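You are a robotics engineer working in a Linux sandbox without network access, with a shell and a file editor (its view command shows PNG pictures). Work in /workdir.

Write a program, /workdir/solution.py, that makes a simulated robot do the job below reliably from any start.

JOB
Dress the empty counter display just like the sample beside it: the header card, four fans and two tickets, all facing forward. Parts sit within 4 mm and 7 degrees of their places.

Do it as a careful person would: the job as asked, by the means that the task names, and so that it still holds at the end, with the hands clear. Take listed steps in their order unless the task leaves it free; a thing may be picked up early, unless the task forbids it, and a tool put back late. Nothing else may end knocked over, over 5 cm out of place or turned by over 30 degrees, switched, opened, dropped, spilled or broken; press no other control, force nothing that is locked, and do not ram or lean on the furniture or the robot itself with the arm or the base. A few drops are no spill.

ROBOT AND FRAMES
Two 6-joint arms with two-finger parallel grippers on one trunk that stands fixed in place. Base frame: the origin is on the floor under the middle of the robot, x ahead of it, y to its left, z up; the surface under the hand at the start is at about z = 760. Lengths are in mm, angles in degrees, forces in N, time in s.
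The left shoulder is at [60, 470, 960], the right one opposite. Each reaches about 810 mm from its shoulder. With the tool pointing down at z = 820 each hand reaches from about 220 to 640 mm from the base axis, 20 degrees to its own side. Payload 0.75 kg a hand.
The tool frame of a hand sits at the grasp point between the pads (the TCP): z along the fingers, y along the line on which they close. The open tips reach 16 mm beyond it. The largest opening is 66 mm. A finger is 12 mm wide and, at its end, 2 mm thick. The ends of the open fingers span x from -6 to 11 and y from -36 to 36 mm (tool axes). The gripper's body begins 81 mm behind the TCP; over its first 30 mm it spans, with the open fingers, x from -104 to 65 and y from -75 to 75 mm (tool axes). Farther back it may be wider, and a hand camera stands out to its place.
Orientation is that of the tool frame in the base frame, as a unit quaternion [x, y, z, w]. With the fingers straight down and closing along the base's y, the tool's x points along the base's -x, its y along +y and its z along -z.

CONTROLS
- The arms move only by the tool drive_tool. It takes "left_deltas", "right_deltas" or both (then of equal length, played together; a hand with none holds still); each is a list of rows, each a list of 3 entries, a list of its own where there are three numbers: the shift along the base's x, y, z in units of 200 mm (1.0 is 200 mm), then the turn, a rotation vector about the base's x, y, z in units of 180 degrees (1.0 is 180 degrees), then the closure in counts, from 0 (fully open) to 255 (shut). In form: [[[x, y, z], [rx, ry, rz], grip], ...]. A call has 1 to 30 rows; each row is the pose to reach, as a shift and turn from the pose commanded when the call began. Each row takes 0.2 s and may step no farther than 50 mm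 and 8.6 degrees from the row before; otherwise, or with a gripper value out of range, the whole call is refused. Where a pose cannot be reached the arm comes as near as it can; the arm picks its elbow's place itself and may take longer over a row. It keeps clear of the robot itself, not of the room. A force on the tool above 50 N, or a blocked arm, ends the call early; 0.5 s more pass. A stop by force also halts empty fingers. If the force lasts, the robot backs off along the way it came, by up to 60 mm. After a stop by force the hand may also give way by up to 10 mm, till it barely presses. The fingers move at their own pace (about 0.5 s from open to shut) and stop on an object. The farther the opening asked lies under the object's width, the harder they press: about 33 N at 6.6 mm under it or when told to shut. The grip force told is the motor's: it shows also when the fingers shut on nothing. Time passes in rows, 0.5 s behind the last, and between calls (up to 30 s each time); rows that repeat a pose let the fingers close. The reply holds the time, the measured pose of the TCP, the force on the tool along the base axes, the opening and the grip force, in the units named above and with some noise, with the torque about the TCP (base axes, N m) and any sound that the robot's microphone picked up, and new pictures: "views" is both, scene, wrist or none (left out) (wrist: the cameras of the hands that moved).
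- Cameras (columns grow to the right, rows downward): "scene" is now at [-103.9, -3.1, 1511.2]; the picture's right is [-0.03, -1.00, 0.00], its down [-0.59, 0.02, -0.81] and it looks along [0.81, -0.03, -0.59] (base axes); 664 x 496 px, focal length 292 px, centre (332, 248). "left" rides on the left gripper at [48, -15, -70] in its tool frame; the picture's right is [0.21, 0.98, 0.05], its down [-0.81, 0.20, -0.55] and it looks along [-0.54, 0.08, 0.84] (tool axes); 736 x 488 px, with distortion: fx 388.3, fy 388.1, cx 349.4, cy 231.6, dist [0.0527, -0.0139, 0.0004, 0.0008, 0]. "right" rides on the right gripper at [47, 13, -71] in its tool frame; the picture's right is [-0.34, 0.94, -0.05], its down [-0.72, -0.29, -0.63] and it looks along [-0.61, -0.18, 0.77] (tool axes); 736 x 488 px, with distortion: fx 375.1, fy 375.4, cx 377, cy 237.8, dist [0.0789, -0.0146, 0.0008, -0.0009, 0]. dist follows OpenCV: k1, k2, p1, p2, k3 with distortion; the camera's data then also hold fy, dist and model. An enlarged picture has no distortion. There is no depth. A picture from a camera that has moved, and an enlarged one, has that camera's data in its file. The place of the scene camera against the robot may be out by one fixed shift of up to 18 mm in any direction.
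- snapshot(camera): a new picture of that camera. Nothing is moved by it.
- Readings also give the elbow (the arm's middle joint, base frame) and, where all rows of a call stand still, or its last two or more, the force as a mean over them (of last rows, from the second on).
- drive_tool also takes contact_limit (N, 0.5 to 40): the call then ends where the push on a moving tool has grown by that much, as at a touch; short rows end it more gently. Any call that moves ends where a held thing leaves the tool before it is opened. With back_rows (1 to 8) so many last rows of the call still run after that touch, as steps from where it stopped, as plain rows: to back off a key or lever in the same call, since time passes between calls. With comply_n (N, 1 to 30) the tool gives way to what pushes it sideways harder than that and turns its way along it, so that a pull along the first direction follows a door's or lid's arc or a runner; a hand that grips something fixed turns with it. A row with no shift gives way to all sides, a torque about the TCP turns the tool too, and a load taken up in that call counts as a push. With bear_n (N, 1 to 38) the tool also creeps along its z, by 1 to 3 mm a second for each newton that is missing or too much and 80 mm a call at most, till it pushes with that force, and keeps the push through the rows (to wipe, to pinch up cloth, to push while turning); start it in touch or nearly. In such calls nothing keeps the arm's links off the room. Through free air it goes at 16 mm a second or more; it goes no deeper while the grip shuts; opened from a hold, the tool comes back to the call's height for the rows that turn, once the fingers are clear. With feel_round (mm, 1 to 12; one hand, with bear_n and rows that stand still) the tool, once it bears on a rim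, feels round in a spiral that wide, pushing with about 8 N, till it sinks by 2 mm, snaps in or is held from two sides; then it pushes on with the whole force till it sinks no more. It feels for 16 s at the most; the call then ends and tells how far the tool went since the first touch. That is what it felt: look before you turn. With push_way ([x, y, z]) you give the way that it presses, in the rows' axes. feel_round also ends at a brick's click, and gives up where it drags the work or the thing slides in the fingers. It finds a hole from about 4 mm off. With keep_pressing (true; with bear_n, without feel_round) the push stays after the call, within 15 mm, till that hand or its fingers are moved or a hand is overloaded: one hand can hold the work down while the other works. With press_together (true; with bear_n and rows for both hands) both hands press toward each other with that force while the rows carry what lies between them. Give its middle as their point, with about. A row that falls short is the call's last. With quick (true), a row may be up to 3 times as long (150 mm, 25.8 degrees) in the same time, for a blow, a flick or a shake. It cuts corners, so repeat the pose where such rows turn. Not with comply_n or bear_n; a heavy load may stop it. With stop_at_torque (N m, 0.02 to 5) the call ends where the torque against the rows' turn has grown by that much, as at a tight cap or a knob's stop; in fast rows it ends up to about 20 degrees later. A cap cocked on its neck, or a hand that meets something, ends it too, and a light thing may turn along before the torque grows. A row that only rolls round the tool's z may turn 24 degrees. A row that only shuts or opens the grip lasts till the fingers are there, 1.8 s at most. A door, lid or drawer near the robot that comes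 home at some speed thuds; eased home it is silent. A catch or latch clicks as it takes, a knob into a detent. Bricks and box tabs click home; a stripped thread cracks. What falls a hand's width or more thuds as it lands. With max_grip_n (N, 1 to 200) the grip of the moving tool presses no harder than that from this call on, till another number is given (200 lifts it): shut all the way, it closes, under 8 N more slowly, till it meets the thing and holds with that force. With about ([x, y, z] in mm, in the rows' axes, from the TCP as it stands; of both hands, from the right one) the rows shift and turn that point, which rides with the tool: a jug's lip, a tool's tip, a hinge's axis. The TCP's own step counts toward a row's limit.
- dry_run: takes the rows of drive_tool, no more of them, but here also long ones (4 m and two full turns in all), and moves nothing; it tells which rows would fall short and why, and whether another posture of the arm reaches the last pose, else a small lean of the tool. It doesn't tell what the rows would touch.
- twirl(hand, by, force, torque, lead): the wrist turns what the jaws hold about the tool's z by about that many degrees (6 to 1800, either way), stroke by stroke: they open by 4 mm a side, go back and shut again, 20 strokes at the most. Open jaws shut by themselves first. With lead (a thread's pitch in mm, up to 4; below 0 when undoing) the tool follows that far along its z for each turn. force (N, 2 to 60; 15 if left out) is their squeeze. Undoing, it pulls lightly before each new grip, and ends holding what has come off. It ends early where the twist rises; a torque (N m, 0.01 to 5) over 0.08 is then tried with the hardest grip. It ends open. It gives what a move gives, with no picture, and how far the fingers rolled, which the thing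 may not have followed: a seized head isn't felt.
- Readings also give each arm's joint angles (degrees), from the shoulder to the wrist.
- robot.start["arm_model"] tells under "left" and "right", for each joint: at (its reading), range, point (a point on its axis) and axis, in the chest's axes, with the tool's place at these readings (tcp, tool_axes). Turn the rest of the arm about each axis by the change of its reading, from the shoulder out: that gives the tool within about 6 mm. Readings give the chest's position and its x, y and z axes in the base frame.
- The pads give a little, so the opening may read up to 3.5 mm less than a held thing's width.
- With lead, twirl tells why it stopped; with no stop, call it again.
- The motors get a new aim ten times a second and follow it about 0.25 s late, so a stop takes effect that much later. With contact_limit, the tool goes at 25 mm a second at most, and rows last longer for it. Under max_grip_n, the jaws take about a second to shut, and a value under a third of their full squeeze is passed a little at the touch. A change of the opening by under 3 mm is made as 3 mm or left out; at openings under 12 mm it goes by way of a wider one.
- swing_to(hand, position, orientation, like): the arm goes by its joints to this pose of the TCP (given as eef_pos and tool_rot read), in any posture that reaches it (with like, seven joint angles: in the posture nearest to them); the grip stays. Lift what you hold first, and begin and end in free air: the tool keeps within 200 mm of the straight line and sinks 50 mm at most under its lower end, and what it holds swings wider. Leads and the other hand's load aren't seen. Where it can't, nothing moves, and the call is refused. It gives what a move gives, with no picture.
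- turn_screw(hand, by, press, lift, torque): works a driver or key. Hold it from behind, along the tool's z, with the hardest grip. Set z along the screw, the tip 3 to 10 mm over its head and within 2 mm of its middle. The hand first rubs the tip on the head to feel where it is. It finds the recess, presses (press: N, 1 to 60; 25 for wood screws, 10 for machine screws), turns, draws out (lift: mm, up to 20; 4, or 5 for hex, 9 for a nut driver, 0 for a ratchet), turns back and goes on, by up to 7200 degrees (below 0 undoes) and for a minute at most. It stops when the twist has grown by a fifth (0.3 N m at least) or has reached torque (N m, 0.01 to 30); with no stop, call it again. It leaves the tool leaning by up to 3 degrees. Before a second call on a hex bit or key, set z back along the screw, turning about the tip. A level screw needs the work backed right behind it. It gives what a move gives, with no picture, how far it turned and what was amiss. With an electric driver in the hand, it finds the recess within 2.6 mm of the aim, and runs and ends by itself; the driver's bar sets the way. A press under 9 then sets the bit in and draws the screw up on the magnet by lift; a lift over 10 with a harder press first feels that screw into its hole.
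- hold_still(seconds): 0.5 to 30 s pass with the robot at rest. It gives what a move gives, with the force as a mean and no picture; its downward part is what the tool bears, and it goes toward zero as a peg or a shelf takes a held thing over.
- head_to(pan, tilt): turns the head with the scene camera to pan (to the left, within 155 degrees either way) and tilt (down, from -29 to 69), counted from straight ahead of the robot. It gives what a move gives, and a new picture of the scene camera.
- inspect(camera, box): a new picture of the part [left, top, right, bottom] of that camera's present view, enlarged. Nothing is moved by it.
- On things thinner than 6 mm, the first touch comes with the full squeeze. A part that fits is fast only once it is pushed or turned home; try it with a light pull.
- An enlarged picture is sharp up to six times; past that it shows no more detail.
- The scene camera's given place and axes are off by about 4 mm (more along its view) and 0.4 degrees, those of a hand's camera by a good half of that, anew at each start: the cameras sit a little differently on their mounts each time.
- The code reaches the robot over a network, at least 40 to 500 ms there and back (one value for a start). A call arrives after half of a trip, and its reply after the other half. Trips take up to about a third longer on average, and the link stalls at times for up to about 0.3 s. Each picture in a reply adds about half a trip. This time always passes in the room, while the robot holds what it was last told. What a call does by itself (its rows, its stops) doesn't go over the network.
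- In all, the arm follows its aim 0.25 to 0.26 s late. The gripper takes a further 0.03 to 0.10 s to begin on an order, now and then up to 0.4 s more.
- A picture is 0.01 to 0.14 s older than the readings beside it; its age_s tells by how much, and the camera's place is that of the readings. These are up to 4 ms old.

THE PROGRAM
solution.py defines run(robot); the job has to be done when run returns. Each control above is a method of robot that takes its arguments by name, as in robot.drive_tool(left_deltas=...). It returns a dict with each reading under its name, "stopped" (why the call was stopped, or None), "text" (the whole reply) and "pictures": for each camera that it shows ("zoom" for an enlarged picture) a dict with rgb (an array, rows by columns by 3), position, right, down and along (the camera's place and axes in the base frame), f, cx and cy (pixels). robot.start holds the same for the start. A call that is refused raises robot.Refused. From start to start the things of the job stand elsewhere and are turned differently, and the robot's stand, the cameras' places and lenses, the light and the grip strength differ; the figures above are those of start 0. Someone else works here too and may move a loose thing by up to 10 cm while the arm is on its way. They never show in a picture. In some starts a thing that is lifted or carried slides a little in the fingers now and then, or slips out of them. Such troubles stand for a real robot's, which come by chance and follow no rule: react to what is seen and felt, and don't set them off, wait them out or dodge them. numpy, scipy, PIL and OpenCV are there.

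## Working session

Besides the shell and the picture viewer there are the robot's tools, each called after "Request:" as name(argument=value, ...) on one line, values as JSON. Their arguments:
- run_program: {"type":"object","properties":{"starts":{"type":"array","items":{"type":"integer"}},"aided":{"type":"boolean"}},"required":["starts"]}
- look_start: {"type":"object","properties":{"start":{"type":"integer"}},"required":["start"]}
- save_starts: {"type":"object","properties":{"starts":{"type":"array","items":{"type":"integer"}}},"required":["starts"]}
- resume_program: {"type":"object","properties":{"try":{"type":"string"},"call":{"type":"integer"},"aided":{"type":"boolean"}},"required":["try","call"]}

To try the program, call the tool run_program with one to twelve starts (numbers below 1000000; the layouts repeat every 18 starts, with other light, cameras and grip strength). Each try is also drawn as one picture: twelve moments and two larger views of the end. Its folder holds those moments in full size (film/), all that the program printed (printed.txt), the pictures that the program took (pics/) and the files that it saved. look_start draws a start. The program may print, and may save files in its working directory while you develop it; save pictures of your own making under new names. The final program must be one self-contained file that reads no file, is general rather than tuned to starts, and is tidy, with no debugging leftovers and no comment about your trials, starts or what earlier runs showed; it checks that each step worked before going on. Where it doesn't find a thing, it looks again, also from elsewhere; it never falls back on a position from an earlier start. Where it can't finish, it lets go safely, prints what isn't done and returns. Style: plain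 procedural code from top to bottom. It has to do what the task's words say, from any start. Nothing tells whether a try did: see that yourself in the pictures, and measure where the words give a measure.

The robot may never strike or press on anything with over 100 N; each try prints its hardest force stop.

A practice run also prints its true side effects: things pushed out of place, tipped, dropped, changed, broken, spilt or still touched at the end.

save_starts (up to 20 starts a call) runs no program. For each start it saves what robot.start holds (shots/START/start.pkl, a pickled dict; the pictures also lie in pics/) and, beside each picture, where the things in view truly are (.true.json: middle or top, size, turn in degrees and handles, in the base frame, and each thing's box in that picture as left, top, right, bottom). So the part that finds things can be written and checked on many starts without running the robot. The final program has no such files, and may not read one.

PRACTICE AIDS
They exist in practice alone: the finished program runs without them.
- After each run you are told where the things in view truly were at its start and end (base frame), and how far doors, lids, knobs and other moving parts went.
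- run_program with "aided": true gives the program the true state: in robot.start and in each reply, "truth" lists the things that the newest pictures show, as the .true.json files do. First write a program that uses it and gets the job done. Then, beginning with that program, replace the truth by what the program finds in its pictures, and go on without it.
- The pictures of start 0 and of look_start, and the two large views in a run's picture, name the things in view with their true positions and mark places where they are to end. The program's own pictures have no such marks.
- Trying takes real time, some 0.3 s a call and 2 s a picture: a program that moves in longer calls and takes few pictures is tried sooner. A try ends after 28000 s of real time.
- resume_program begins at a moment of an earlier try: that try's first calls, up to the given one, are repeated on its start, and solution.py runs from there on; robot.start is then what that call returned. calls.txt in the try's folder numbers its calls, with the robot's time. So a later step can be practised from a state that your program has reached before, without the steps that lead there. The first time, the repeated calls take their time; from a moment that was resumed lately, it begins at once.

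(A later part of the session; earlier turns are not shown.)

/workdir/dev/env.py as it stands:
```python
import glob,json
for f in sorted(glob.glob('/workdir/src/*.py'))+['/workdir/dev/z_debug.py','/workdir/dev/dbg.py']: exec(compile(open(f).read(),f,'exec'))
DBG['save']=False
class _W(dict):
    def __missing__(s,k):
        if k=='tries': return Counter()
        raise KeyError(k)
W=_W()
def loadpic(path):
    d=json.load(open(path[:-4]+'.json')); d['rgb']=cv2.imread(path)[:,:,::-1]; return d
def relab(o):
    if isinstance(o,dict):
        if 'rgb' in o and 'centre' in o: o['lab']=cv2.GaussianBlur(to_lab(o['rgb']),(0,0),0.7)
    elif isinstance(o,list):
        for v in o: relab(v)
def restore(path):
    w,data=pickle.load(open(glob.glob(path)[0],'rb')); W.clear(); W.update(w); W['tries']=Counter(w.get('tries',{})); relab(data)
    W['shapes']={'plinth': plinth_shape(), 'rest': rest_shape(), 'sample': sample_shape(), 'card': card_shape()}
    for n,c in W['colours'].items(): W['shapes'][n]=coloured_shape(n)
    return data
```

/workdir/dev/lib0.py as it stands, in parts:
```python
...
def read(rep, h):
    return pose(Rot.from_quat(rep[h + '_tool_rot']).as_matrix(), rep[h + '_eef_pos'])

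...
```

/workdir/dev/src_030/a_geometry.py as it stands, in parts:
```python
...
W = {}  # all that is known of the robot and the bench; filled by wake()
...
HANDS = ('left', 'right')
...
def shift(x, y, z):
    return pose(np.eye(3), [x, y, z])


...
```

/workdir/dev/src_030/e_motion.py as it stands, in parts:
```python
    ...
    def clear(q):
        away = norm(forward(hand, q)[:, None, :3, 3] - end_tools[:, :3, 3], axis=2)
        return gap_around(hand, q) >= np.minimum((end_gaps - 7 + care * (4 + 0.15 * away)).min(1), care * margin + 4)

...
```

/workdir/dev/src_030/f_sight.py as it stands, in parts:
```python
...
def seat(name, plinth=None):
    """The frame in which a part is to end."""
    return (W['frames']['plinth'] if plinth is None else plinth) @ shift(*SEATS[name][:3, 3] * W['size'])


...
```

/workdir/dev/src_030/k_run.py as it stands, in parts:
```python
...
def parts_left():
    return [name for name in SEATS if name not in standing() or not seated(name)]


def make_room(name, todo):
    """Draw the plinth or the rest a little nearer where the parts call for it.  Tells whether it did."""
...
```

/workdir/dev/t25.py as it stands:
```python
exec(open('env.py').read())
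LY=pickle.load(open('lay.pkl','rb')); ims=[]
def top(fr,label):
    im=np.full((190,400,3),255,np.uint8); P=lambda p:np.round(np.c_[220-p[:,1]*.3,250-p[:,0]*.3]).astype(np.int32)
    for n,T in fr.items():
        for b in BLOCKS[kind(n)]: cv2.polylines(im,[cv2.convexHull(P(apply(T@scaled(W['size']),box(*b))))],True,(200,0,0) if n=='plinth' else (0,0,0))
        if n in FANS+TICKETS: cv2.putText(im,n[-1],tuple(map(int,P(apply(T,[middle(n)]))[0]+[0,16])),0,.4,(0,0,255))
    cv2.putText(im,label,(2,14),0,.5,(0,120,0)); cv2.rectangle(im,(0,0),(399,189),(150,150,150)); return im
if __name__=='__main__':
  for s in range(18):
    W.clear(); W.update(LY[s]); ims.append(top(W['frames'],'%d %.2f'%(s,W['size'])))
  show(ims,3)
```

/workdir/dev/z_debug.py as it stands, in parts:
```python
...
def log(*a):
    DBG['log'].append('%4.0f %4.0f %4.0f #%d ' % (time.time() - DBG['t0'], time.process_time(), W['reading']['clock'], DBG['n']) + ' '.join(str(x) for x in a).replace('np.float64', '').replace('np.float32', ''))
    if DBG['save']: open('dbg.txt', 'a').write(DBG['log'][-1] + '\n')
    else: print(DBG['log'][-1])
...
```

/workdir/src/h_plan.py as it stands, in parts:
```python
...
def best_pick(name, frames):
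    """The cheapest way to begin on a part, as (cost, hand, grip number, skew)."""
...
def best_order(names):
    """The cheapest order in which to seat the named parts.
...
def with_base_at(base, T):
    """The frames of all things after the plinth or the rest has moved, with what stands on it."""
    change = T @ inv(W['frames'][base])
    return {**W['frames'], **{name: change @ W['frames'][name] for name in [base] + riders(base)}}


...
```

```bash
cd /workdir && cat src/c_edges.py src/f_sight.py
```

```text
# ---------------------------------------------------------------- matching shapes to the edges in a picture


def to_lab(rgb):
    rgb = np.asarray(rgb, np.float32) / 255
    return cv2.cvtColor(rgb.reshape(-1, 1, 3), cv2.COLOR_RGB2Lab).reshape(rgb.shape)


def make_view(picture, camera):
    """A picture freed of distortion, with the camera's frame as it was read."""
    rgb = np.ascontiguousarray(picture['rgb'], np.uint8)
    f, centre = picture['f'], np.array([picture['cx'], picture['cy']]) - 0.5
    if picture.get('dist') is not None:
        plain = np.array([[f, 0, centre[0]], [0, f, centre[1]], [0, 0, 1]])
        lens = plain.copy()
        lens[1, 1] = picture.get('fy', f)
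        maps = cv2.initUndistortRectifyMap(lens, np.asarray(picture['dist'], float), None, plain,
                                           rgb.shape[1::-1], cv2.CV_32FC1)
        rgb = cv2.remap(rgb, *maps, cv2.INTER_CUBIC, borderMode=cv2.BORDER_REPLICATE)
    axes = Rotation.from_matrix(np.column_stack([picture['right'], picture['down'], picture['along']])).as_matrix()
    return {'camera': camera, 'rgb': rgb, 'lab': cv2.GaussianBlur(to_lab(rgb), (0, 0), 0.7), 'f': f,
            'centre': centre, 'size': np.array(rgb.shape[1::-1]), 'read': pose(axes, picture['position'])}


def pixels(view, points):
    """Where points given in the camera's frame fall in the picture."""
    return view['centre'] + view['f'] * points[..., :2] / np.maximum(points[..., 2:], 1.0)


def normals(view, T, points, directions):
    d = pixels(view, apply(T, points + 0.1 * directions)) - pixels(view, apply(T, points))
    return d[:, ::-1] * [1, -1] / (norm(d, axis=1)[:, None] + 1e-12)


def cast(bodies, rays, up):
    """Depth and rough colour seen along rays (x/z, y/z); bodies are pairs of solids and their frame in the camera."""
    depth = np.full(len(rays), np.inf)
    rgb = np.tile(np.array(BENCH_COLOUR, float), (len(rays), 1))
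    directions = np.column_stack([rays, np.ones(len(rays))])
    for solids, T in bodies:
        back = inv(T)
        own_up = unit(back[:3, :3] @ up)
        for s in solids:
            corners = apply(T, s['points'])
            if corners[:, 2].max() < 1:
                continue
            near = np.arange(len(rays))
            if corners[:, 2].min() > 1:
                flat = corners[:, :2] / corners[:, 2:]
                (x0, y0), (x1, y1) = flat.min(0), flat.max(0)
                near = np.flatnonzero((rays[:, 0] >= x0) & (rays[:, 0] <= x1) & (rays[:, 1] >= y0) & (rays[:, 1] <= y1))
            if not len(near):
                continue
            faces = s['planes'][:, :3]
            slope = directions[near] @ (faces @ back[:3, :3]).T + 1e-12
            t = -(faces @ back[:3, 3] + s['planes'][:, 3]) / slope
            entries = np.where(slope < 0, t, -np.inf)
            entry = entries.max(1)
            hit = (entry < np.where(slope > 0, t, np.inf).min(1)) & (entry > 0) & (entry < depth[near])
            light = np.clip(faces[entries.argmax(1)[hit]] @ own_up, -0.3, 1)[:, None]
            depth[near[hit]] = entry[hit]
            rgb[near[hit]] = s['colour'] + light * (s['lit'] - s['colour'])
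    return depth, rgb


def outline(view, solids, T, others=(), gap=5.0, margin=0):
    """Points on those edges of a shape that should show in the view, with the change of colour across each.

    High above the bench the background is unknown; there the change is given as zero, and any edge will do.
    """
    a = np.concatenate([s['points'][s['edges'][:, 0]] for s in solids])
    b = np.concatenate([s['points'][s['edges'][:, 1]] for s in solids])
    counts = np.minimum(norm(pixels(view, apply(T, a)) - pixels(view, apply(T, b)), axis=1) / gap + 0.6, 200).astype(int)
    edge = np.repeat(np.arange(len(a)), counts)
    along = (np.arange(len(edge)) - np.repeat(np.cumsum(counts) - counts, counts) + 0.5) / counts[edge]
    points = a[edge] + (b - a)[edge] * along[:, None]
    directions = (b - a)[edge] / norm((b - a)[edge], axis=1)[:, None]
    ahead = apply(T, points)
    uv = pixels(view, ahead)
    inside = (ahead[:, 2] > 15) & (uv > 2 - margin).all(1) & (uv < view['size'] - 3 + margin).all(1)
    points, directions, distance, uv = points[inside], directions[inside], ahead[inside, 2], uv[inside]
    if not len(points):
        return {'points': points, 'directions': directions, 'steps': points}
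    across = 0.4 * normals(view, T, points, directions)
    rays = (np.concatenate([uv + across, uv - across]) - view['centre']) / view['f']
    depth, rgb = cast([(solids, T), *others], rays, view['read'][2, :3])
    sides = to_lab(np.nan_to_num(rgb)).reshape(2, -1, 3)
    steps = sides[0] - sides[1]
    unknown = (depth.reshape(2, -1).max(0) > distance + 20) & (apply(view['read'] @ T, points)[:, 2] > W['level'] + 70)
    shown = (~np.isnan(rgb[:, 0]).reshape(2, -1).any(0) & (unknown | (norm(steps, axis=1) > 11))
             & (np.abs(depth.reshape(2, -1).min(0) - distance) < 4 * distance / view['f'] + 0.5))
    steps = steps * (~unknown / (norm(steps, axis=1) + 1e-6))[:, None]
    return {'points': points[shown], 'directions': directions[shown], 'steps': steps[shown]}


def thinned(line, count):
    keep = np.unique(np.linspace(0, len(line['points']) - 1, min(count, len(line['points']))).astype(int))
    return {key: values[keep] for key, values in line.items()}


def nearest_edges(view, T, line, reach):
    """For each outline point: its normal, and the weight and offset of the best like edge along it."""
    uv = pixels(view, apply(T, line['points']))
    n = normals(view, T, line['points'], line['directions'])
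    offsets = np.arange(-np.ceil(2 * reach) - 2, np.ceil(2 * reach) + 3) / 2
    profile = 0
    for aside in (-1.5, 0, 1.5):
        at = ((uv + aside * n[:, ::-1] * [1, -1])[:, None] + offsets[:, None] * n[:, None]).astype(np.float32)
        profile += cv2.remap(view['lab'], at[..., 0], at[..., 1], cv2.INTER_LINEAR, borderMode=cv2.BORDER_REPLICATE) / 3
    change = profile[:, 2:] - profile[:, :-2]
    slope = np.where(line['steps'].any(1)[:, None], np.einsum('nkc,nc->nk', change, line['steps']), norm(change, axis=2) - 1.5)
    before, here, after, offsets = slope[:, :-2], slope[:, 1:-1], slope[:, 2:], offsets[2:-2]
    weight = np.where((here >= before) & (here > after) & (here > 1.5), here / (np.abs(here) + 5), 0)
    best = np.arange(len(uv)), (weight * np.exp(-0.7 * (offsets / reach) ** 2)).argmax(1)
    peak = 0.25 * (before - after)[best] / np.minimum((before - 2 * here + after)[best], -1e-6)
    return n, weight[best], offsets[best[1]] + np.clip(peak, -0.25, 0.25)


def confirmed(view, T, line):
    """Which outline points lie on a like edge of the picture."""
    _, weight, offset = nearest_edges(view, T, line, 2)
    return (weight > 0.27) & (np.abs(offset) < 1.2)


def edge_field(view, cell):
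    """The picture's colour gradients, of bounded length, and their direction without sign, in cells of so many pixels."""
    if ('field', cell) not in view:
        soft = cv2.GaussianBlur(view['lab'], (0, 0), 0.5 * cell)
        x, y = (cv2.Sobel(soft, cv2.CV_32F, k, 1 - k)[::cell, ::cell] for k in (1, 0))
        length = np.sqrt((x * x + y * y).sum(2, keepdims=True)) + 1e-6
        unsigned = 0.8 * np.dstack([(x * x - y * y).sum(2), (2 * x * y).sum(2)]) / length
        view['field', cell] = np.dstack([x, y, unsigned]) / (length + 40 / cell ** 0.5)
    return view['field', cell]


def wanted_gradients(view, T, line):
    """For each outline point, what the edge field should hold there."""
    x, y = normals(view, T, line['points'], line['directions']).T[..., None]
    unknown = ~line['steps'].any(1)[:, None]
    return np.hstack([x * line['steps'], y * line['steps'], unknown * (x * x - y * y), unknown * 2 * x * y]).astype(np.float32)


def fit_map(view, T, line, reach, cell):
    """How well an outline fits when shifted in the picture by up to reach pixels, cell by cell."""
    field, r = edge_field(view, cell), int(np.ceil(reach / cell))
    at = np.round(pixels(view, apply(T, line['points'])) / cell).astype(int)
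    total = np.zeros((2 * r + 1, 2 * r + 1), np.float32)
    rows, columns = field.shape[:2]
    for (u, v), gradient in zip(at.tolist(), wanted_gradients(view, T, line)):
        u0, u1, v0, v1 = max(u - r, 0), min(u + r + 1, columns), max(v - r, 0), min(v + r + 1, rows)
        if u0 < u1 and v0 < v1:
            total[v0 - v + r:v1 - v + r, u0 - u + r:u1 - u + r] += field[v0:v1, u0:u1] @ gradient
    return total / max(len(at), 1)


def fit_shifted(view, T, line, shifts, cell):
    """How well an outline fits after each of some shifts in space, given in the camera's axes."""
    field = edge_field(view, cell)
    at = np.round(pixels(view, apply(T, line['points']) + shifts[:, None]) / cell).astype(int)
    within = np.clip(at, 0, np.array(field.shape[1::-1]) - 1)
    fits = np.einsum('snc,nc->sn', field[within[..., 1], within[..., 0]], wanted_gradients(view, T, line))
    return (fits * (at == within).all(-1)).mean(1)


def slide(view, T, line, reach, cell):
    """The shift in the picture, within reach pixels, at which an outline fits best, and its score."""
    scores = fit_map(view, T, line, reach, cell)
    v, u = np.unravel_index(scores.argmax(), scores.shape)
    return (np.array([u, v]) - len(scores) // 2) * cell, scores.max()


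def refine(items, frames, x, spread, reaches):
    """Adjust parameters x, expected within spread of zero, till the outlines lie on the pictures' edges.

    items are pairs of a view and an outline; frames(x) gives for each the shape's frame in the camera.
    """
    x, prior = np.array(x, float), 1 / np.square(spread)
    for reach in reaches:
        now = np.array(frames(x))
        change = np.stack([(np.array(frames(x + d)) - now)[:, :3] * 1e3 for d in 1e-3 * np.eye(len(x))], -1)
        slopes, offsets, weights = [], [], []
        for (view, line), T, dT in zip(items, now, change):
            n, weight, offset = nearest_edges(view, T, line, reach)
            p = apply(T, line['points'])
            sideways = np.column_stack([n, -(n * p[:, :2]).sum(1) / p[:, 2]]) * view['f'] / p[:, 2:]
            lever = sideways[:, :, None] * np.column_stack([line['points'], np.ones(len(p))])[:, None]
            slopes.append(lever.reshape(-1, 12) @ dT.reshape(12, -1))
            offsets.append(offset)
            weights.append(weight)
        slopes, offsets, weights = np.concatenate(slopes), np.concatenate(offsets), np.concatenate(weights)
        step = np.zeros(len(x))
        for width in reach / np.arange(1.0, 5.0):
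            trust = 0.3 * weights / (1 + ((offsets - slopes @ step) / width) ** 2) ** 1.5
            information = slopes.T @ (slopes * trust[:, None]) + np.diag(prior)
            step = np.linalg.solve(information, slopes.T @ (trust * offsets) - x * prior)
        x += step
    return x


def on_level(view, camera, uv, z):
    """The point at height z that shows at a pixel."""
    ray = camera[:3, :3] @ np.r_[(uv - view['centre']) / view['f'], 1]
    return camera[:3, 3] + ray * (z - camera[2, 3]) / ray[2]


def distinct(places, count):
    """The best few of a list of (score, position, yaw, size) that differ from each other."""
    kept = []
    for place in sorted(places, key=lambda p: -p[0]):
        if len(kept) < count and all(norm(place[1] - p[1]) > 12 or abs((place[2] - p[2] + 180) % 360 - 180) > 10 for p in kept):
            kept.append(place)
    return kept


def scan(view, camera, solids, stance, level, yaws, sizes):
    """Search a view for a shape that stands on the bench in a given stance, turned by one of the yaws.

    Returns the likeliest places, each as (score, frame, size).
    """
    def seen_at(at, yaw, size):
        return inv(camera) @ shift(*at) @ turn('z', yaw) @ scaled(size) @ stance

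    def slid(line, at, yaw, size, reach, cell):
        offset, score = slide(view, seen_at(at, yaw, size), line, reach, cell)
        return score, on_level(view, camera, pixels(view, apply(inv(camera), at)) + offset, level), yaw, size

    anchors = [on_level(view, camera, np.array([u, v]), level)
               for u in range(64, view['size'][0] + 32, 120) for v in range(64, view['size'][1] + 32, 120)]
    rough, closer, places = [], [], []
    for yaw in yaws:
        line = thinned(outline(view, solids, seen_at(np.mean(anchors, axis=0), yaw, 1), margin=300), 120)
        rough += [slid(line, anchor, yaw, size, 64, 4) for anchor in anchors for size in sizes]
    for _, at, yaw, size in distinct(rough, 8):
        line = thinned(outline(view, solids, seen_at(at, yaw, size), margin=300), 200)
        for step in (4, 3, 2, 1.4, 0.8):
            trials = [(yaw + d, size + k) for d in (-step, 0, step) for k in (-step / 150, 0, step / 150)
                      if min(sizes) - 0.012 < size + k < max(sizes) + 0.012]
            score, at, yaw, size = max((slid(line, at, *trial, 16, 4 if step > 2 else 2) for trial in trials), key=lambda p: p[0])
        closer.append((score, at, yaw, size))
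    for _, at, yaw, size in distinct(closer, 3):
        def frames(x):
            return [seen_at(at + [x[0], x[1], 0], yaw + x[2], size + x[3] / 100)]

        line = outline(view, solids, frames(np.zeros(4))[0], margin=300)
        x = refine([(view, line)], frames, np.zeros(4), [10, 10, 5, 1], (5, 4, 3, 2, 2))
        T = frames(x)[0]
        size += x[3] / 100
        places.append((slide(view, T, line, 0, 2)[1] * confirmed(view, T, line).mean(), camera @ T @ scaled(1 / size), size))
    return places


def colour_at(view, T, points, skipped):
    """The colour of the picture at points of a shape, leaving out the palest share of them."""
    u, v = np.clip(np.round(pixels(view, apply(T, points))), 0, view['size'] - 1).astype(int).T
    strength = norm(view['lab'][v, u, 1:], axis=1)
    return np.median(view['rgb'][v, u][strength >= np.quantile(strength, skipped)], axis=0)


# ---------------------------------------------------------------- measuring things and arms by sight

WOBBLE = {'plinth': 0.03, 'rest': 0.03, 'sample': 0.03, 'fan': 1.0, 'card': 1.5, 'ticket': 3.0}
SURE_SHARE = {'plinth': 0.62, 'rest': 0.5, 'fan': 0.5, 'card': 0.6, 'ticket': 0.5}


def middle(name):
    """The middle of a thing, in its own frame."""
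    blocks = np.reshape(BLOCKS[kind(name)], (-1, 3, 2))
    return (blocks.min((0, 2)) + blocks.max((0, 2))) / 2 * W['size']


def corners(name, T):
    return apply(T @ scaled(W['size']), np.concatenate([box(*block) for block in BLOCKS[kind(name)]]))


def seat(name, plinth=None):
    """The frame in which a part is to end."""
    return (W['frames']['plinth'] if plinth is None else plinth) @ shift(*SEATS[name][:3, 3] * W['size'])


def hand_view(hand):
    view = make_view(W['robot'].snapshot(camera=hand)['pictures'][hand], hand)
    W['q'][hand] = view['q'] = inverse(hand, view['read'] @ inv(W['on tool'][hand]))
    view['trim'] = view['expected trim'] = W['trim'][hand]
    view['slack'] = W['slack'][hand]
    return view


def scene_view(points, border=25):
    """An enlarged picture from the scene camera that takes in the points and a border (mm) round them."""
    wide = W['wide view']
    ahead = apply(inv(camera_frame(wide)), points)
    uv = pixels(wide, ahead)
    span = np.ptp(uv, axis=0) + 2 * border * wide['f'] / ahead[:, 2].min()
    half = wide['size'] / 2 * np.clip((span / wide['size']).max(), 1 / 6, 0.9)
    centre = np.clip((uv.min(0) + uv.max(0)) / 2, half, wide['size'] - half)
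    area = [int(v) for v in np.r_[centre - half, centre + half]]
    return make_view(W['robot'].inspect(camera='scene', box=area)['pictures']['zoom'], 'scene')


def camera_frame(view):
    """Where a view's camera truly was."""
    camera = view['camera']
    on_mount = twist(W['mount'][camera])
    if camera == 'scene':
        return view['read'] @ on_mount
    return forward(camera, view['q'] + W['offset'][camera] + view['trim']) @ W['on tool'][camera] @ on_mount


def in_view(view, name):
    return inv(camera_frame(view)) @ W['frames'][name] @ scaled(W['size'])


def outlines(view, names, margin=0):
    """The outlines of the named things, as far as other things and the hands leave them in sight."""
    bodies = {name: (W['shapes'][name], in_view(view, name)) for name in W['frames']}
    for hand in HANDS:
        T = inv(W['on tool'][hand] @ twist(W['mount'][hand])) if hand == view['camera'] else inv(camera_frame(view)) @ tool(hand)
        bodies[hand] = (gripper_shape(W['reading'][hand + '_grip_width']), T)
        if hand != view['camera']:
            forearm = np.concatenate([joint + box(-30, 30, -30, 30, -30, 30) for joint in arm_frames(hand, joints(hand))[:2]])
            bodies[hand, 'forearm'] = ([solid(forearm, None)], inv(camera_frame(view)))
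    lines = {name: outline(view, *bodies[name], [body for key, body in bodies.items() if key != name], margin=margin)
             for name in names}
    return {name: line for name, line in lines.items() if len(line['points']) >= 6}


def align(view, names, reach, rolls=(0,), nearer=(0,)):
    """Set a hand view's trim roughly: by the turn of the camera that best brings the things onto the picture."""
    camera = camera_frame(view)
    lines = [(in_view(view, name), thinned(line, 150)) for name, line in outlines(view, names, reach / 2).items()]
    if not lines:
        return
    line = {'points': np.concatenate([apply(T, line['points']) for T, line in lines]),
            'directions': np.concatenate([line['directions'] @ T[:3, :3].T for T, line in lines]),
            'steps': np.concatenate([line['steps'] for _, line in lines])}
    best = np.eye(4)
    for share, cell in ((1, 4), (0.4, 2)):
        trials = [turn('z', roll * share) @ shift(0, 0, -d * share) @ best for roll in rolls for d in nearer]
        (offset, _), best = max(((slide(view, T, line, reach * share, cell), T) for T in trials), key=lambda t: t[0][1])
        best = twist(np.degrees([0, 0, 0, -offset[1], offset[0], 0]) / (1.15 * view['f'])) @ best
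    hand = view['camera']
    q = view['q'] + W['offset'][hand]
    view['trim'] = inverse(hand, camera @ inv(best) @ inv(camera) @ forward(hand, q + view['trim'])) - q


def adjust(views, doubt, rounds=((8, 6, 4, 3), (3, 2, 2)), calibrating=False):
    """Fit the frames of things to the views, and with them each hand view's trim.

    doubt gives for each thing how far (mm) it may be from where it is thought to be, and a view's slack how
    far (degrees) its trim may be from the expected one.  When calibrating, the joints' offsets, the cameras'
    mounts, the things' size and the bench's level are fitted too.
    Returns the outline for each view and thing, marked with which of its points are confirmed.
    """
    holder = {name: hand for hand, name in W['held'].items()}
    spreads = {('trim', i): [view.get('slack', 0)] * 6 for i, view in enumerate(views)}
    for name, d in doubt.items():
        wobble, angle = WOBBLE[kind(name)], np.degrees(d / max(norm(middle(name)), 60))
        if name in holder:
            spreads[name] = [d, min(d, 0.7), d, min(angle, 3), angle, min(angle, 3)]
        else:
            spreads[name] = np.array([d, d, 0.1 + wobble / 4, wobble, wobble, angle]) * (d > 0)
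    known = 1.0 if calibrating else 0.0
    spreads.update({('offset', hand): np.array([1, 0.5, 0.5, 3, 3, 3]) * known for hand in HANDS})
    spreads.update({('mount', hand): [0.5 * known] * 3 + [0.1 * known] * 3 for hand in HANDS})
    spreads.update({('mount', 'scene'): [10 * known] * 3 + [0.4 * known] * 3, 'bench': [3 * known, 10 * known]})
    spread = np.concatenate(list(spreads.values()))
    free, cuts = spread > 0, np.cumsum([len(s) for s in spreads.values()])[:-1]
    was, in_hand = dict(W['frames']), dict(W['in hand'])
    size, level, offset, mount = W['size'], W['level'], dict(W['offset']), dict(W['mount'])

    def take_on(x):
        everything = np.zeros(len(spread))
        everything[free] = x
        value = dict(zip(spreads, np.split(everything, cuts)))
        W['size'], W['level'] = size + value['bench'][0] / 100, level + value['bench'][1]
        W['offset'] = {hand: offset[hand] + np.radians(value['offset', hand]) for hand in HANDS}
        W['mount'] = {camera: mount[camera] + value['mount', camera] for camera in mount}
        for i, view in enumerate(views):
            if view['camera'] in HANDS:
                W['trim'][view['camera']] = view['trim'] = view['expected trim'] + np.radians(value['trim', i])
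        for name in doubt:
            if name in holder:
                hand = holder[name]
                W['in hand'][hand] = shift(*PINCH) @ twist(value[name]) @ shift(*-PINCH) @ in_hand[hand]
                W['frames'][name] = tool(hand) @ W['in hand'][hand]
            else:
                pivot = shift(*apply(was[name], middle(name) * (kind(name) == 'fan')))
                W['frames'][name] = shift(0, 0, W['level'] - level) @ pivot @ twist(value[name]) @ inv(pivot) @ was[name]

    def frames(x):
        take_on(x)
        cameras = [inv(camera_frame(view)) for view in views]
        things = {name: W['frames'][name] @ scaled(W['size']) for name in doubt}
        return [cameras[i] @ things[name] for i, name in lines]

    x = np.zeros(len(spread))
    x[:6 * len(views)] = np.degrees([view.get('trim', np.zeros(6)) - view.get('expected trim', 0) for view in views]).ravel()
    x = x[free]
    for reaches in rounds:
        take_on(x)
        lines = {(i, name): line for i, view in enumerate(views) for name, line in outlines(view, doubt).items()}
        if not lines:
            return {}
        x = refine([(views[i], line) for (i, _), line in lines.items()], frames, x, spread[free], reaches)
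    for ((i, _), line), T in zip(lines.items(), frames(x)):
        line['confirmed'] = confirmed(views[i], T, line)
    snapshot_fit(views, lines)  #D
    return lines


def share_seen(lines, *keys):
    """The share of confirmed outline points, of all things or a named one, along the axis that is confirmed worst."""
    lines = [line for pair, line in lines.items() if all(key in pair for key in keys)]
    if not lines:
        return 0.0
    ok, directions = (np.concatenate([line[key] for line in lines]) for key in ('confirmed', 'directions'))
    across = 1 - directions ** 2
    return ((ok @ across + 15 * ok.mean()) / (across.sum(0) + 15)).min()
```

```bash
cd /workdir && cat src/g_survey.py; cat build.py
```

```text
# ---------------------------------------------------------------- finding the things

ON_ITS_SIDE = shift(0, 0, 24.7) @ turn('y', 86.8) @ shift(0, 0, -86.7)
ON_ITS_BACK = shift(0, 0, 23.5) @ turn('x', -81.5) @ shift(0, 0, -78)
FAN_STANCES = [ON_ITS_SIDE, ON_ITS_SIDE @ turn('z', 180), ON_ITS_BACK, ON_ITS_BACK @ turn('z', 180), np.eye(4)]
CARD_STANCES = [shift(0, 0, 9.6) @ turn('x', lean) for lean in (-1.4, 1.4)]
FACING_US = range(-135, -44, 3)
HEAD_ANGLES = ((5, 48), (-8, 56))


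def part_colour(view, name, T):
    """The colour that a fan's head or a ticket's margin shows in a view, for the part at frame T."""
    ahead = inv(camera_frame(view)) @ T @ scaled(W['size'])
    if name in TICKETS:
        return colour_at(view, ahead, [(x, -1, z) for x in range(-19, 20, 2) for z in range(20, 40, 2)], 0.88)
    x, _, z = inv(ahead)[:3, 3] - [0, 0, 145]
    angles = np.arctan2(z, x) + np.linspace(-0.6, 0.6, 7)
    return colour_at(view, ahead, [(28 * np.cos(a), y, 145 + 28 * np.sin(a)) for a in angles for y in range(-10, 19, 4)], 0.5)


def likeness(a, b):
    """1 for two colours of the same hue, falling toward 0."""
    one, two = (complex(*to_lab(colour)[1:]) for colour in (a, b))
    return np.exp(-(np.angle(one * two.conjugate()) / 0.7) ** 2) * min(2 * abs(one) / (abs(two) + 1), 1)


def coloured_shape(name):
    colour = W['colours'][name]
    return fan_shape(colour * 135 / (colour @ [0.3, 0.6, 0.1])) if name in FANS else ticket_shape(colour * 175 / colour.max())


def bench_views():
    return [scene_view(np.add([(250, 0, 0), (720, 0, 260), (480, -300, 0), (480, 300, 0)], [0, y, W['level']]))
            for y in (-290, 110, 510)]


def on_the_free_bench(point):
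    """Whether a point is on the front part of the bench, and not in the sample."""
    x, y, _ = apply(inv(W['frames']['sample']), point)
    return y < 150 and (abs(x) > 130 or abs(y) > 60)


def candidates(name, views, stances, yaws):
    """Where a thing may be, likeliest first, as (score, frame, size)."""
    found = []
    sizes = [W['size']] if 'plinth' in W['frames'] else np.arange(0.88, 1.15, 0.035)
    for view, stance in itertools.product(views, stances):
        for score, T, size in scan(view, camera_frame(view), W['shapes'][name], stance, W['level'], yaws, sizes):
            like = 2 * likeness(part_colour(view, name, T), W['colours'][name]) if name in FANS else 1
            found.append((score * like * (name not in SEATS or on_the_free_bench(apply(T, middle(name)))), T, size))
    return sorted(found, key=lambda f: -f[0])


def find(name, views, stances=(np.eye(4),)):
    """Find a thing in the views and make sure of it in a close view of its own, which is returned."""
    for _, T, _ in candidates(name, views, stances, range(0, 360, 8) if name in FANS else FACING_US)[:3]:
        view = scene_view(corners(name, T), 45)
        score, T, size = candidates(name, [view], [shift(*-T[:2, 3], -W['level']) @ T], range(-6, 7, 2))[0]
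        log('find', name, round(score, 2), T[:3, 3], round(size, 3))  #D
        if score > (0.35 if 'plinth' not in W['frames'] else 0.2):
            if 'plinth' not in W['frames']:
                W['size'] = size
            W['frames'][name] = T
            return view
    raise Setback(f'the {name} is not to be seen')


def find_near(name, view, frames, reach):
    """Find a thing within reach (mm) of one of the given frames, at the same height."""
    W['frames'][name] = frames[len(frames) // 2]
    camera, best = camera_frame(view), (0.0, None)
    for line, T in itertools.product(outlines(view, [name]).values(), frames):
        ahead = inv(camera) @ T @ scaled(W['size'])
        offset, score = slide(view, ahead, line, reach * view['f'] / ahead[2, 3], 2)
        T = pose(T[:3, :3], on_level(view, camera, pixels(view, ahead[:3, 3]) + offset, T[2, 3]))
        like = likeness(part_colour(view, name, T), W['colours'][name]) if name in W['colours'] else 1
        best = max(best, (score * like, T), key=lambda b: b[0])
    log('near', name, round(best[0], 2))  #D
    if best[0] < 0.08:
        raise Setback(f'the {name} is not to be seen')
    W['frames'][name] = best[1]


def find_rest_under_card():
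    guess = W['frames']['card'] @ shift(0, -40 * W['size'], 0)
    guess = shift(*guess[:2, 3], W['level']) @ turn('z', np.degrees(np.arctan2(guess[1, 0], guess[0, 0])))
    view = scene_view(corners('rest', guess), 45)
    find_near('rest', view, [guess @ turn('z', a) for a in range(-8, 9)], 45)
    return view


def find_on_rest(name, view):
    find_near(name, view, [W['frames']['rest'] @ shift(*np.array([x, -38.3, 9.6]) * W['size']) for x in range(-72, 73, 4)], 2.5)


def survey():
    """Find all things with the scene camera, and read from the sample which colour belongs where."""
    views = bench_views()
    close = {name: find(name, views) for name in ('plinth', 'sample')}
    for name in FANS + TICKETS:
        W['colours'][name] = part_colour(close['sample'], name, seat(name, W['frames']['sample']))
        W['shapes'][name] = coloured_shape(name)
    close.update({name: find(name, views, FAN_STANCES[:1]) for name in FANS})
    close['card'] = find('card', views, CARD_STANCES)
    close['rest'] = find_rest_under_card()
    for name in TICKETS:
        find_on_rest(name, close['rest'])
    return list(close.values())


def aimed_at(hand, point, direction, distance, roll):
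    """The tool frame from which a hand's camera looks along a direction, with a point above the fingers in its picture."""
    z = unit(direction)
    x = unit(np.cross(z, [0, 0, 1]))
    camera = pose(np.column_stack([x, np.cross(z, x), z]), point - distance * z) @ turn('z', roll) @ turn('x', -12)
    return camera @ inv(W['on tool'][hand])


def calibration_postures(hand, count=5):
    """Postures well clear of everything, as unlike as can be, that each show a thing to the hand's camera."""
    random, postures = np.random.default_rng(1), []
    for name in ['plinth', 'plinth', 'sample' if hand == 'left' else 'rest'] * 300:
        point = apply(W['frames'][name], [0, -40, 30])
        direction = spin(2, random.uniform(-0.7, 0.7)) @ unit((point - SHOULDER[hand]) * [1, 0.6, 0]) - [0, 0, random.uniform(0.7, 3)]
        postures.append(inverse(hand, aimed_at(hand, point, direction, random.uniform(240, 380), random.uniform(-75, 75))))
    postures = np.array([q for q in postures if joint_room(q) > 12 and 0.9 < q[2] < 2.4 and np.abs(q[[3, 5]]).max() < 2])
    postures = postures[gap_to_room(arm_balls(hand, postures, hand_balls(hand)), W['frames']) > 60]
    chosen = [postures[norm(postures - postures.mean(0), axis=1).argmin()]]
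    while len(chosen) < count:
        chosen.append(postures[norm((postures[:, None] - chosen) * [2, 2, 2, 1, 1.5, 1], axis=2).min(1).argmax()])
    return chosen[:1] + sorted(chosen[1:], key=lambda q: q[3] + q[5])


def calibrate(scene_views):
    """Find the offsets of the arms' joints and of the cameras' mounts from views of the things on the bench."""
    views = []
    for hand in HANDS:
        for q in calibration_postures(hand):
            travel(hand, q, 50)
            views.append(hand_view(hand))
        travel(hand, PARK[hand], 50)
    keep('cal', (views, scene_views))  #D
    fit_calibration(views, scene_views)


def fit_mount(hand, views):
    """Find where a hand's camera sits from how the open fingertips show in its pictures."""
    def frames(x):
        return [inv(W['on tool'][hand] @ twist(x))] * len(views)

    line = outline(views[0], fingertips_shape(W['reading'][hand + '_grip_width']), inv(W['on tool'][hand]))
    start = np.zeros(6)
    start[:2] = np.median([slide(view, inv(W['on tool'][hand]), line, 24, 2)[0] for view in views], axis=0) * -95 / views[0]['f']
    W['mount'][hand] = refine([(view, line) for view in views], frames, start, [2, 2, 2.5, 0.01, 0.01, 0.01], (12, 9, 6, 4, 3, 2))
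    log('mount', hand, W['mount'][hand], np.mean([confirmed(v, frames(W['mount'][hand])[0], line) for v in views]))  #D


def fit_calibration(views, scene_views):
    for hand in HANDS:
        fit_mount(hand, [view for view in views if view['camera'] == hand])
    good = []
    for view in views:
        align(view, W['frames'], 80, range(-12, 13, 3), (-24, -8, 8, 24))
        view['slack'] = 3.0
        if share_seen(adjust([view], dict.fromkeys(W['frames'], 0), [(20, 16, 12, 9, 6, 4, 3)])) > 0.3:
            good.append(view)
        view['slack'] = SLACK_AFTER_LOOK
    adjust(good + scene_views, dict.fromkeys(W['frames'], 20), [(6, 4, 3), (3, 2, 2)], calibrating=True)
    W['trim'] = {hand: np.zeros(6) for hand in HANDS}


def wake(robot):
    W.clear()
    W.update({'robot': robot, 'size': 1.0, 'level': 760.0, 'frames': {}, 'colours': {}, 'q': {}, 'tries': Counter(),
              'shapes': {'plinth': plinth_shape(), 'rest': rest_shape(), 'sample': sample_shape(), 'card': card_shape()},
              'mount': {camera: np.zeros(6) for camera in HANDS + ('scene',)}})
    for key, value in (('offset', np.zeros(6)), ('trim', np.zeros(6)), ('lead', np.zeros(6)), ('held', None), ('in hand', None), ('grip', 0),
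                       ('width held', 0), ('release', None), ('slack', SLACK_AFTER_TRAVEL)):
        W[key] = dict.fromkeys(HANDS, value)
    note(robot.start)
    W['aim'] = dict(W['q'])
    W['on tool'] = {hand: inv(tool_as_read(hand)) @ make_view(robot.start['pictures'][hand], hand)['read'] for hand in HANDS}


def turn_head(pan, tilt):
    if W.get('head') != (pan, tilt):
        W['wide view'] = make_view(W['robot'].head_to(pan=pan, tilt=tilt)['pictures']['scene'], 'scene')
        W['head'] = pan, tilt


import sys,glob,re
# build.py [final | extra files...]
final=sys.argv[1:]==['final']
s=''.join(open(f).read() for f in sorted(glob.glob('/workdir/src/*.py')))
if final: s=''.join(l for l in s.splitlines(True) if not l.rstrip().endswith('#D')).rstrip()+'\n'
else: s+=''.join(open(f).read() for f in ['/workdir/dev/z_debug.py']+sys.argv[1:])
open('/workdir/solution.py','w').write(s); compile(s,'solution.py','exec'); print(len(s.splitlines()),'lines')
```

```bash
cd /workdir/dev && cat t27.py; nproc; python3 - <<'E'
import json,glob,numpy as np
for s in range(18):
    f=glob.glob(f'/workdir/shots/{s}/pics/*scene*.true.json')[0]
    t=json.load(open(f))['things']
    g=lambda n:[(round(x['centre'][0]),round(x['centre'][1]),round(x['yaw'])) for x in t if x['name']==n]
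    print(s,g('display plinth'),g('header card'),g('display fan'),round([x for x in t if x['name']=='display plinth'][0]['size'][0]/280,2))
E
```

```text
import re,sys
exec(open('t25.py').read().split("if __name__")[0])
for s in map(int,sys.argv[1:]):
    W.clear(); W.update(LY[s]); W['home']=dict(W['frames']); W['held']=dict.fromkeys(HANDS); W['reading']={'clock':0}; t=time.time(); W['draws']=Counter(); W['tries']=Counter()
    log=lambda *a:None
    o=''
    def draw(base,hand,i,T):
        global o
        o+=' [%s %s %s]'%(base[0],(T-W['home'][base])[:2,3].round(),untwist(inv(W['home'][base])@T)[5].round()); W['frames']=with_base_at(base,T)
    while parts_left():
        todo=parts_left(); n=best_order(todo)[0]
        if make_room(n,todo): continue
        b=best_pick(n,W['frames']); o+=' %s:%.1f/%g'%(n[0]+n[-1],b[0],b[3])+('('+describe(n,grips(n)[0][b[2]])+')' if n in FANS else ''); W['frames']=dict(W['frames']); W['frames'][n]=seat(n)
    print(s,re.sub(' +',' ',o),round(time.time()-t),flush=True)
2
0 [(644, 132, -88)] [(630, -177, -91)] [(530, 187, -97), (412, -165, -107), (608, 431, -73), (436, 25, -98)] 0.93
1 [(469, 183, -67)] [(582, -82, -86)] [(430, -140, -85), (331, 47, -68), (279, 482, -66), (307, 268, -87)] 0.99
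2 [(494, -72, -99)] [(548, -379, -99)] [(314, -387, -99), (413, 266, 73), (391, 45, -100), (357, -175, 107)] 0.97
3 [(477, -28, -103)] [(549, -349, -86)] [(329, -142, -98), (372, 77, 103), (363, 316, -66), (364, -352, 111)] 1.06
4 [(544, -19, -85)] [(628, -272, -67)] [(340, 333, 72), (432, -67, -84), (417, 128, -94), (427, -282, 128)] 0.95
5 [(587, 196, -72)] [(629, -92, -80)] [(437, 12, -87), (464, 253, -83), (453, -187, -84), (440, 462, -81)] 0.95
6 [(516, 167, -77)] [(571, -183, -77)] [(350, 256, 103), (367, -183, -88), (350, 26, 87), (301, 472, -79)] 1.03
7 [(607, 150, -100)] [(549, -160, -98)] [(419, 227, -91), (516, 480, -67), (508, 288, -99), (370, -57, -117)] 0.96
8 [(560, 140, -93)] [(671, -199, -89)] [(429, 421, -107), (426, 208, -93), (476, -229, -82), (435, -12, -93)] 1.07
9 [(612, -38, -90)] [(667, -331, -90)] [(468, 79, 84), (488, -147, -86), (498, 283, -94), (501, -367, 104)] 1.06
10 [(514, 161, -88)] [(556, -133, -80)] [(400, 88, -99), (310, 285, -86), (340, -107, 95), (324, 511, 122)] 1.01
11 [(518, -5, -92)] [(546, -289, -100)] [(381, -279, -113), (413, 137, -113), (399, 369, -75), (360, -55, -96)] 0.95
12 [(524, -4, -104)] [(520, -302, -88)] [(310, -281, 70), (390, 138, 81), (367, -94, -113), (448, 364, -125)] 0.97
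13 [(563, -16, -94)] [(569, -307, -85)] [(427, 123, -69), (433, 343, 106), (351, -305, 93), (393, -92, -92)] 1.0
14 [(631, 103, -115)] [(643, -271, -88)] [(474, -11, -95), (478, 204, 70), (598, 426, -91), (447, -265, 93)] 0.96
15 [(535, 99, -94)] [(550, -239, -89)] [(344, -264, -103), (375, 431, -93), (374, 218, -82), (354, 7, -92)] 1.05
16 [(510, 15, -72)] [(553, -274, -80)] [(273, 272, 97), (385, -189, 97), (390, -385, -91), (320, 88, -62)] 0.95
17 [(532, 227, -89)] [(545, -142, -94)] [(367, 134, -106), (398, 363, 93), (364, -126, -84), (412, 568, 105)] 1.01
```

```bash
cd /workdir/dev && export OMP_NUM_THREADS=1 OPENBLAS_NUM_THREADS=1; cat > t64.py <<'E'
import re,sys
exec(open('t25.py').read().split("if __name__")[0])
log=lambda *a:None
for seed in map(int,sys.argv[1:]):
    r=np.random.default_rng(seed); s=seed%18
    W.clear(); W.update(LY[s]); F=W['frames']
    px,py=F['plinth'][:2,3]; cx,cy=F['card'][:2,3]
    dx=min(650-px,675-cx)-r.uniform(0,50) if seed%4 else max(465-px,515-cx)
    dy=r.uniform(max(-75-py,-385-cy),min(230-py,-80-cy))
    W['frames']={n:shift(dx,dy,0)@T for n,T in F.items()}
    W['home']=dict(W['frames']); W['held']=dict.fromkeys(HANDS); W['reading']={'clock':0}; t=time.time(); W['tries']=Counter()
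    o=''
    def draw(base,hand,i,T):
        global o
        o+=' [%s]'%base[0]; W['frames']=with_base_at(base,T)
    while parts_left():
        todo=parts_left(); n=best_order(todo)[0]
        if make_room(n,todo): continue
        b=best_pick(n,W['frames']); o+=' %s:%.0f'%(n[0]+n[-1],b[0]); W['frames']=dict(W['frames']); W['frames'][n]=seat(n)
    print(seed,s,round(px+dx),round(py+dy),round(cx+dx),round(cy+dy),o,flush=True)
E
(timeout 560 python3 t64.py $(seq 0 2 35) > /tmp/a.txt &  timeout 560 python3 t64.py $(seq 1 2 35) > /tmp/b.txt; wait); sort -n /tmp/a.txt /tmp/b.txt
```

```text
0 0 529 119 515 -190  t2:8 t1:5 f4:4 f3:2 cd:4 f1:6 f2:5
1 1 536 172 649 -93  [p] t1:6 t2:10 [r] f4:0 f3:1 cd:4 f1:5 f2:8
2 2 608 15 662 -292  [p] t1:6 t2:4 cd:5 f3:11 f4:9 f1:3 f2:7
3 3 599 6 671 -315  [p] t2:4 f3:3 f2:5 t1:5 [r] cd:6 f1:7 f4:7
4 4 465 159 549 -94  t2:5 t1:6 f4:4 f3:0 f2:4 cd:1 f1:8
5 5 593 154 635 -134  [p] t1:7 t2:9 [r] f4:1 cd:5 f1:7 f2:14 f3:5
6 6 593 56 648 -294  t2:10 t1:7 [r] f4:3 f3:9 cd:9 f1:6 f2:6
7 7 619 199 561 -111  [p] t2:7 f4:5 f3:6 t1:5 f2:0 cd:5 f1:1
8 8 465 44 576 -295  t1:3 t2:1 f1:6 f2:5 cd:2 f4:3 f3:5
9 9 576 8 631 -285  [p] t1:5 t2:1 [r] f1:6 f2:16 f3:4 cd:1 f4:6
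10 10 585 -15 627 -309  [p] t1:6 t2:4 [r] f2:1 cd:4 f1:11 f4:4 f3:7
11 11 641 64 669 -220  [p] cd:7 [p] t1:8 t2:7 f3:7 f2:9 f1:7 f4:8
12 12 519 -2 515 -300  t1:4 t2:3 cd:1 f1:4 f3:4 f2:5 f4:4
13 13 607 170 613 -121  [p] t2:6 f4:3 f2:0 f1:3 f3:4 [r] cd:5 t1:inf
14 14 608 76 620 -298  [p] t1:7 t2:5 [r] cd:2 f2:6 f1:11 f4:3 f3:9
15 15 615 179 630 -159  [p] t1:4 t2:5 [r] f4:3 f3:0 cd:6 f1:3 f2:7
16 16 472 86 515 -203  t1:6 t2:7 f4:1 cd:4 f2:3 f1:9 f3:6
17 17 608 24 621 -345  [p] t1:9 t2:3 cd:6 f1:9 f3:3 f2:8 f4:4
18 0 630 143 616 -166  [p] t2:9 t1:5 f4:8 f3:3 f1:2 cd:9 f2:6
19 1 541 166 654 -99  [p] [r] t1:5 t2:7 f4:0 f3:1 cd:11 f1:5 f2:8
20 2 465 10 519 -297  t1:3 t2:3 f4:4 f3:2 cd:1 f1:3 f2:7
21 3 564 114 636 -207  t1:5 t2:3 [r] f2:6 f1:7 f4:3 cd:2 f3:7
22 4 573 -26 657 -279  [p] t1:11 t2:5 [r] f2:10 cd:7 f1:1 f4:6 f3:5
23 5 598 107 640 -181  [p] t2:9 t1:7 [r] f4:2 cd:5 f1:6 f2:17 f3:6
24 6 465 53 520 -297  t1:4 t2:2 f4:0 f3:1 cd:5 f1:4 f2:4
25 7 642 -75 584 -385  [p] t1:5 t2:3 cd:3 f3:6 f1:12 f2:9 f4:6
26 8 539 19 650 -320  t1:6 t2:1 [r] cd:2 f1:6 f3:5 f2:7 f4:5
27 9 585 15 640 -278  [p] t1:5 t2:2 [r] f1:6 f2:16 f3:4 cd:1 f4:6
28 10 473 171 515 -123  t2:2 t1:5 f4:1 f3:1 cd:2 f1:7 f2:7
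29 11 644 66 672 -218  [p] cd:8 [p] t1:9 t2:8 f2:8 f1:7 f3:9 f4:10
30 12 638 51 634 -247  [p] t1:8 t2:5 [r] cd:6 f1:3 f3:12 f2:8 f4:6
31 13 605 -56 611 -347  [p] t1:9 t2:5 [r] f2:1 cd:5 f1:2 f4:6 f3:7
32 14 503 28 515 -346  t1:5 t2:3 f2:4 f1:6 f3:5 cd:1 f4:5
33 15 628 110 643 -228  [p] t1:7 t2:6 [r] cd:2 f3:6 f1:4 f2:7 f4:4
34 16 632 173 675 -116  [p] [r] t1:6 t2:9 f4:4 cd:10 f1:6 f3:6 f2:6
35 17 633 97 646 -272  [p] t1:8 t2:4 cd:13 f1:9 f3:4 f2:8 f4:5
```

```bash
cd /workdir/dev && export OMP_NUM_THREADS=1 OPENBLAS_NUM_THREADS=1; sed 's/^log=lambda.*/log=lambda *a:print(*a)/; s/        if make_room(n,todo): continue/        print(best_order(todo), [pick_costs("ticket 1",h,W["frames"]).min() for h in HANDS], [put_costs("ticket 1",h,W["frames"],*grips("ticket 1")[:2]).min() for h in HANDS], best_pick("ticket 1",W["frames"]), untwist(W["frames"]["plinth"]))\n        if make_room(n,todo): continue/' t64.py > t64b.py; python3 t64b.py 13 | sed 's/np.float64//g; s/np.int64//g'
```

```text
('ticket 2', 'ticket 1', 'fan 1', 'fan 2', 'fan 4', 'fan 3', 'card') [(inf), (0.2812102697471184)] [(1.683280426323201), (inf)] ((5.387253920152901), 'right', (3), 0) [606.76 169.62 759.    -0.    -0.   -94.  ]
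access plinth [40.    1.51  1.48  0.77  1.58  1.68  3.02]
DRAG ('plinth', 'left') [  3.  -42.9   0.    0.    0.   12. ]
('ticket 2', 'fan 4', 'fan 2', 'fan 1', 'fan 3', 'card', 'ticket 1') [(inf), (0.2812102697471184)] [(1.3848722563510774), (inf)] ((inf), 'left', (0), 0) [563.76 169.62 759.     0.     0.   -82.  ]
access plinth [0.17 1.48 0.85 0.81 2.59 1.07 1.22]
access rest [0.28 1.42]
('fan 4', 'fan 2', 'fan 1', 'fan 3', 'card', 'ticket 1') [(inf), (0.2812102697471184)] [(1.3848722563510774), (inf)] ((inf), 'left', (0), 0) [563.76 169.62 759.     0.     0.   -82.  ]
access plinth [0.17 1.48 0.85 0.81 2.59 1.07]
access rest [0.28]
('fan 2', 'fan 1', 'fan 3', 'card', 'ticket 1') [(inf), (0.2812102697471184)] [(1.3848722563510774), (inf)] ((inf), 'left', (0), 0) [563.76 169.62 759.     0.     0.   -82.  ]
access plinth [0.17 1.48 0.85 0.81 1.07]
access rest [0.28]
('fan 1', 'fan 3', 'card', 'ticket 1') [(inf), (0.2812102697471184)] [(inf), (inf)] ((inf), 'left', (0), 0) [563.76 169.62 759.     0.     0.   -82.  ]
access plinth [0.17 1.48 0.81 1.07]
access rest [0.28]
('fan 3', 'card', 'ticket 1') [(inf), (0.2812102697471184)] [(inf), (inf)] ((inf), 'left', (0), 0) [563.76 169.62 759.     0.     0.   -82.  ]
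access plinth [0.17 0.81 1.07]
access rest [0.28]
('card', 'ticket 1') [(inf), (0.2812102697471184)] [(inf), (inf)] ((inf), 'left', (0), 0) [563.76 169.62 759.     0.     0.   -82.  ]
access plinth [0.17 1.07]
access rest [40]
DRAG ('rest', 'right') [ 17.25 -39.39   0.     0.     0.   -12.  ]
('card', 'ticket 1') [(inf), (0.002544110216902808)] [(inf), (inf)] ((inf), 'left', (0), 0) [563.76 169.62 759.     0.     0.   -82.  ]
access plinth [0.17 1.07]
access rest [0.]
('ticket 1',) [(inf), (0.0)] [(inf), (inf)] ((inf), 'left', (0), 0) [563.76 169.62 759.     0.     0.   -82.  ]
access plinth [1.07]
access rest [0.]
13 13 607 170 613 -121  [p] t2:6 f4:3 f2:0 f1:3 f3:4 [r] cd:5 t1:inf
```

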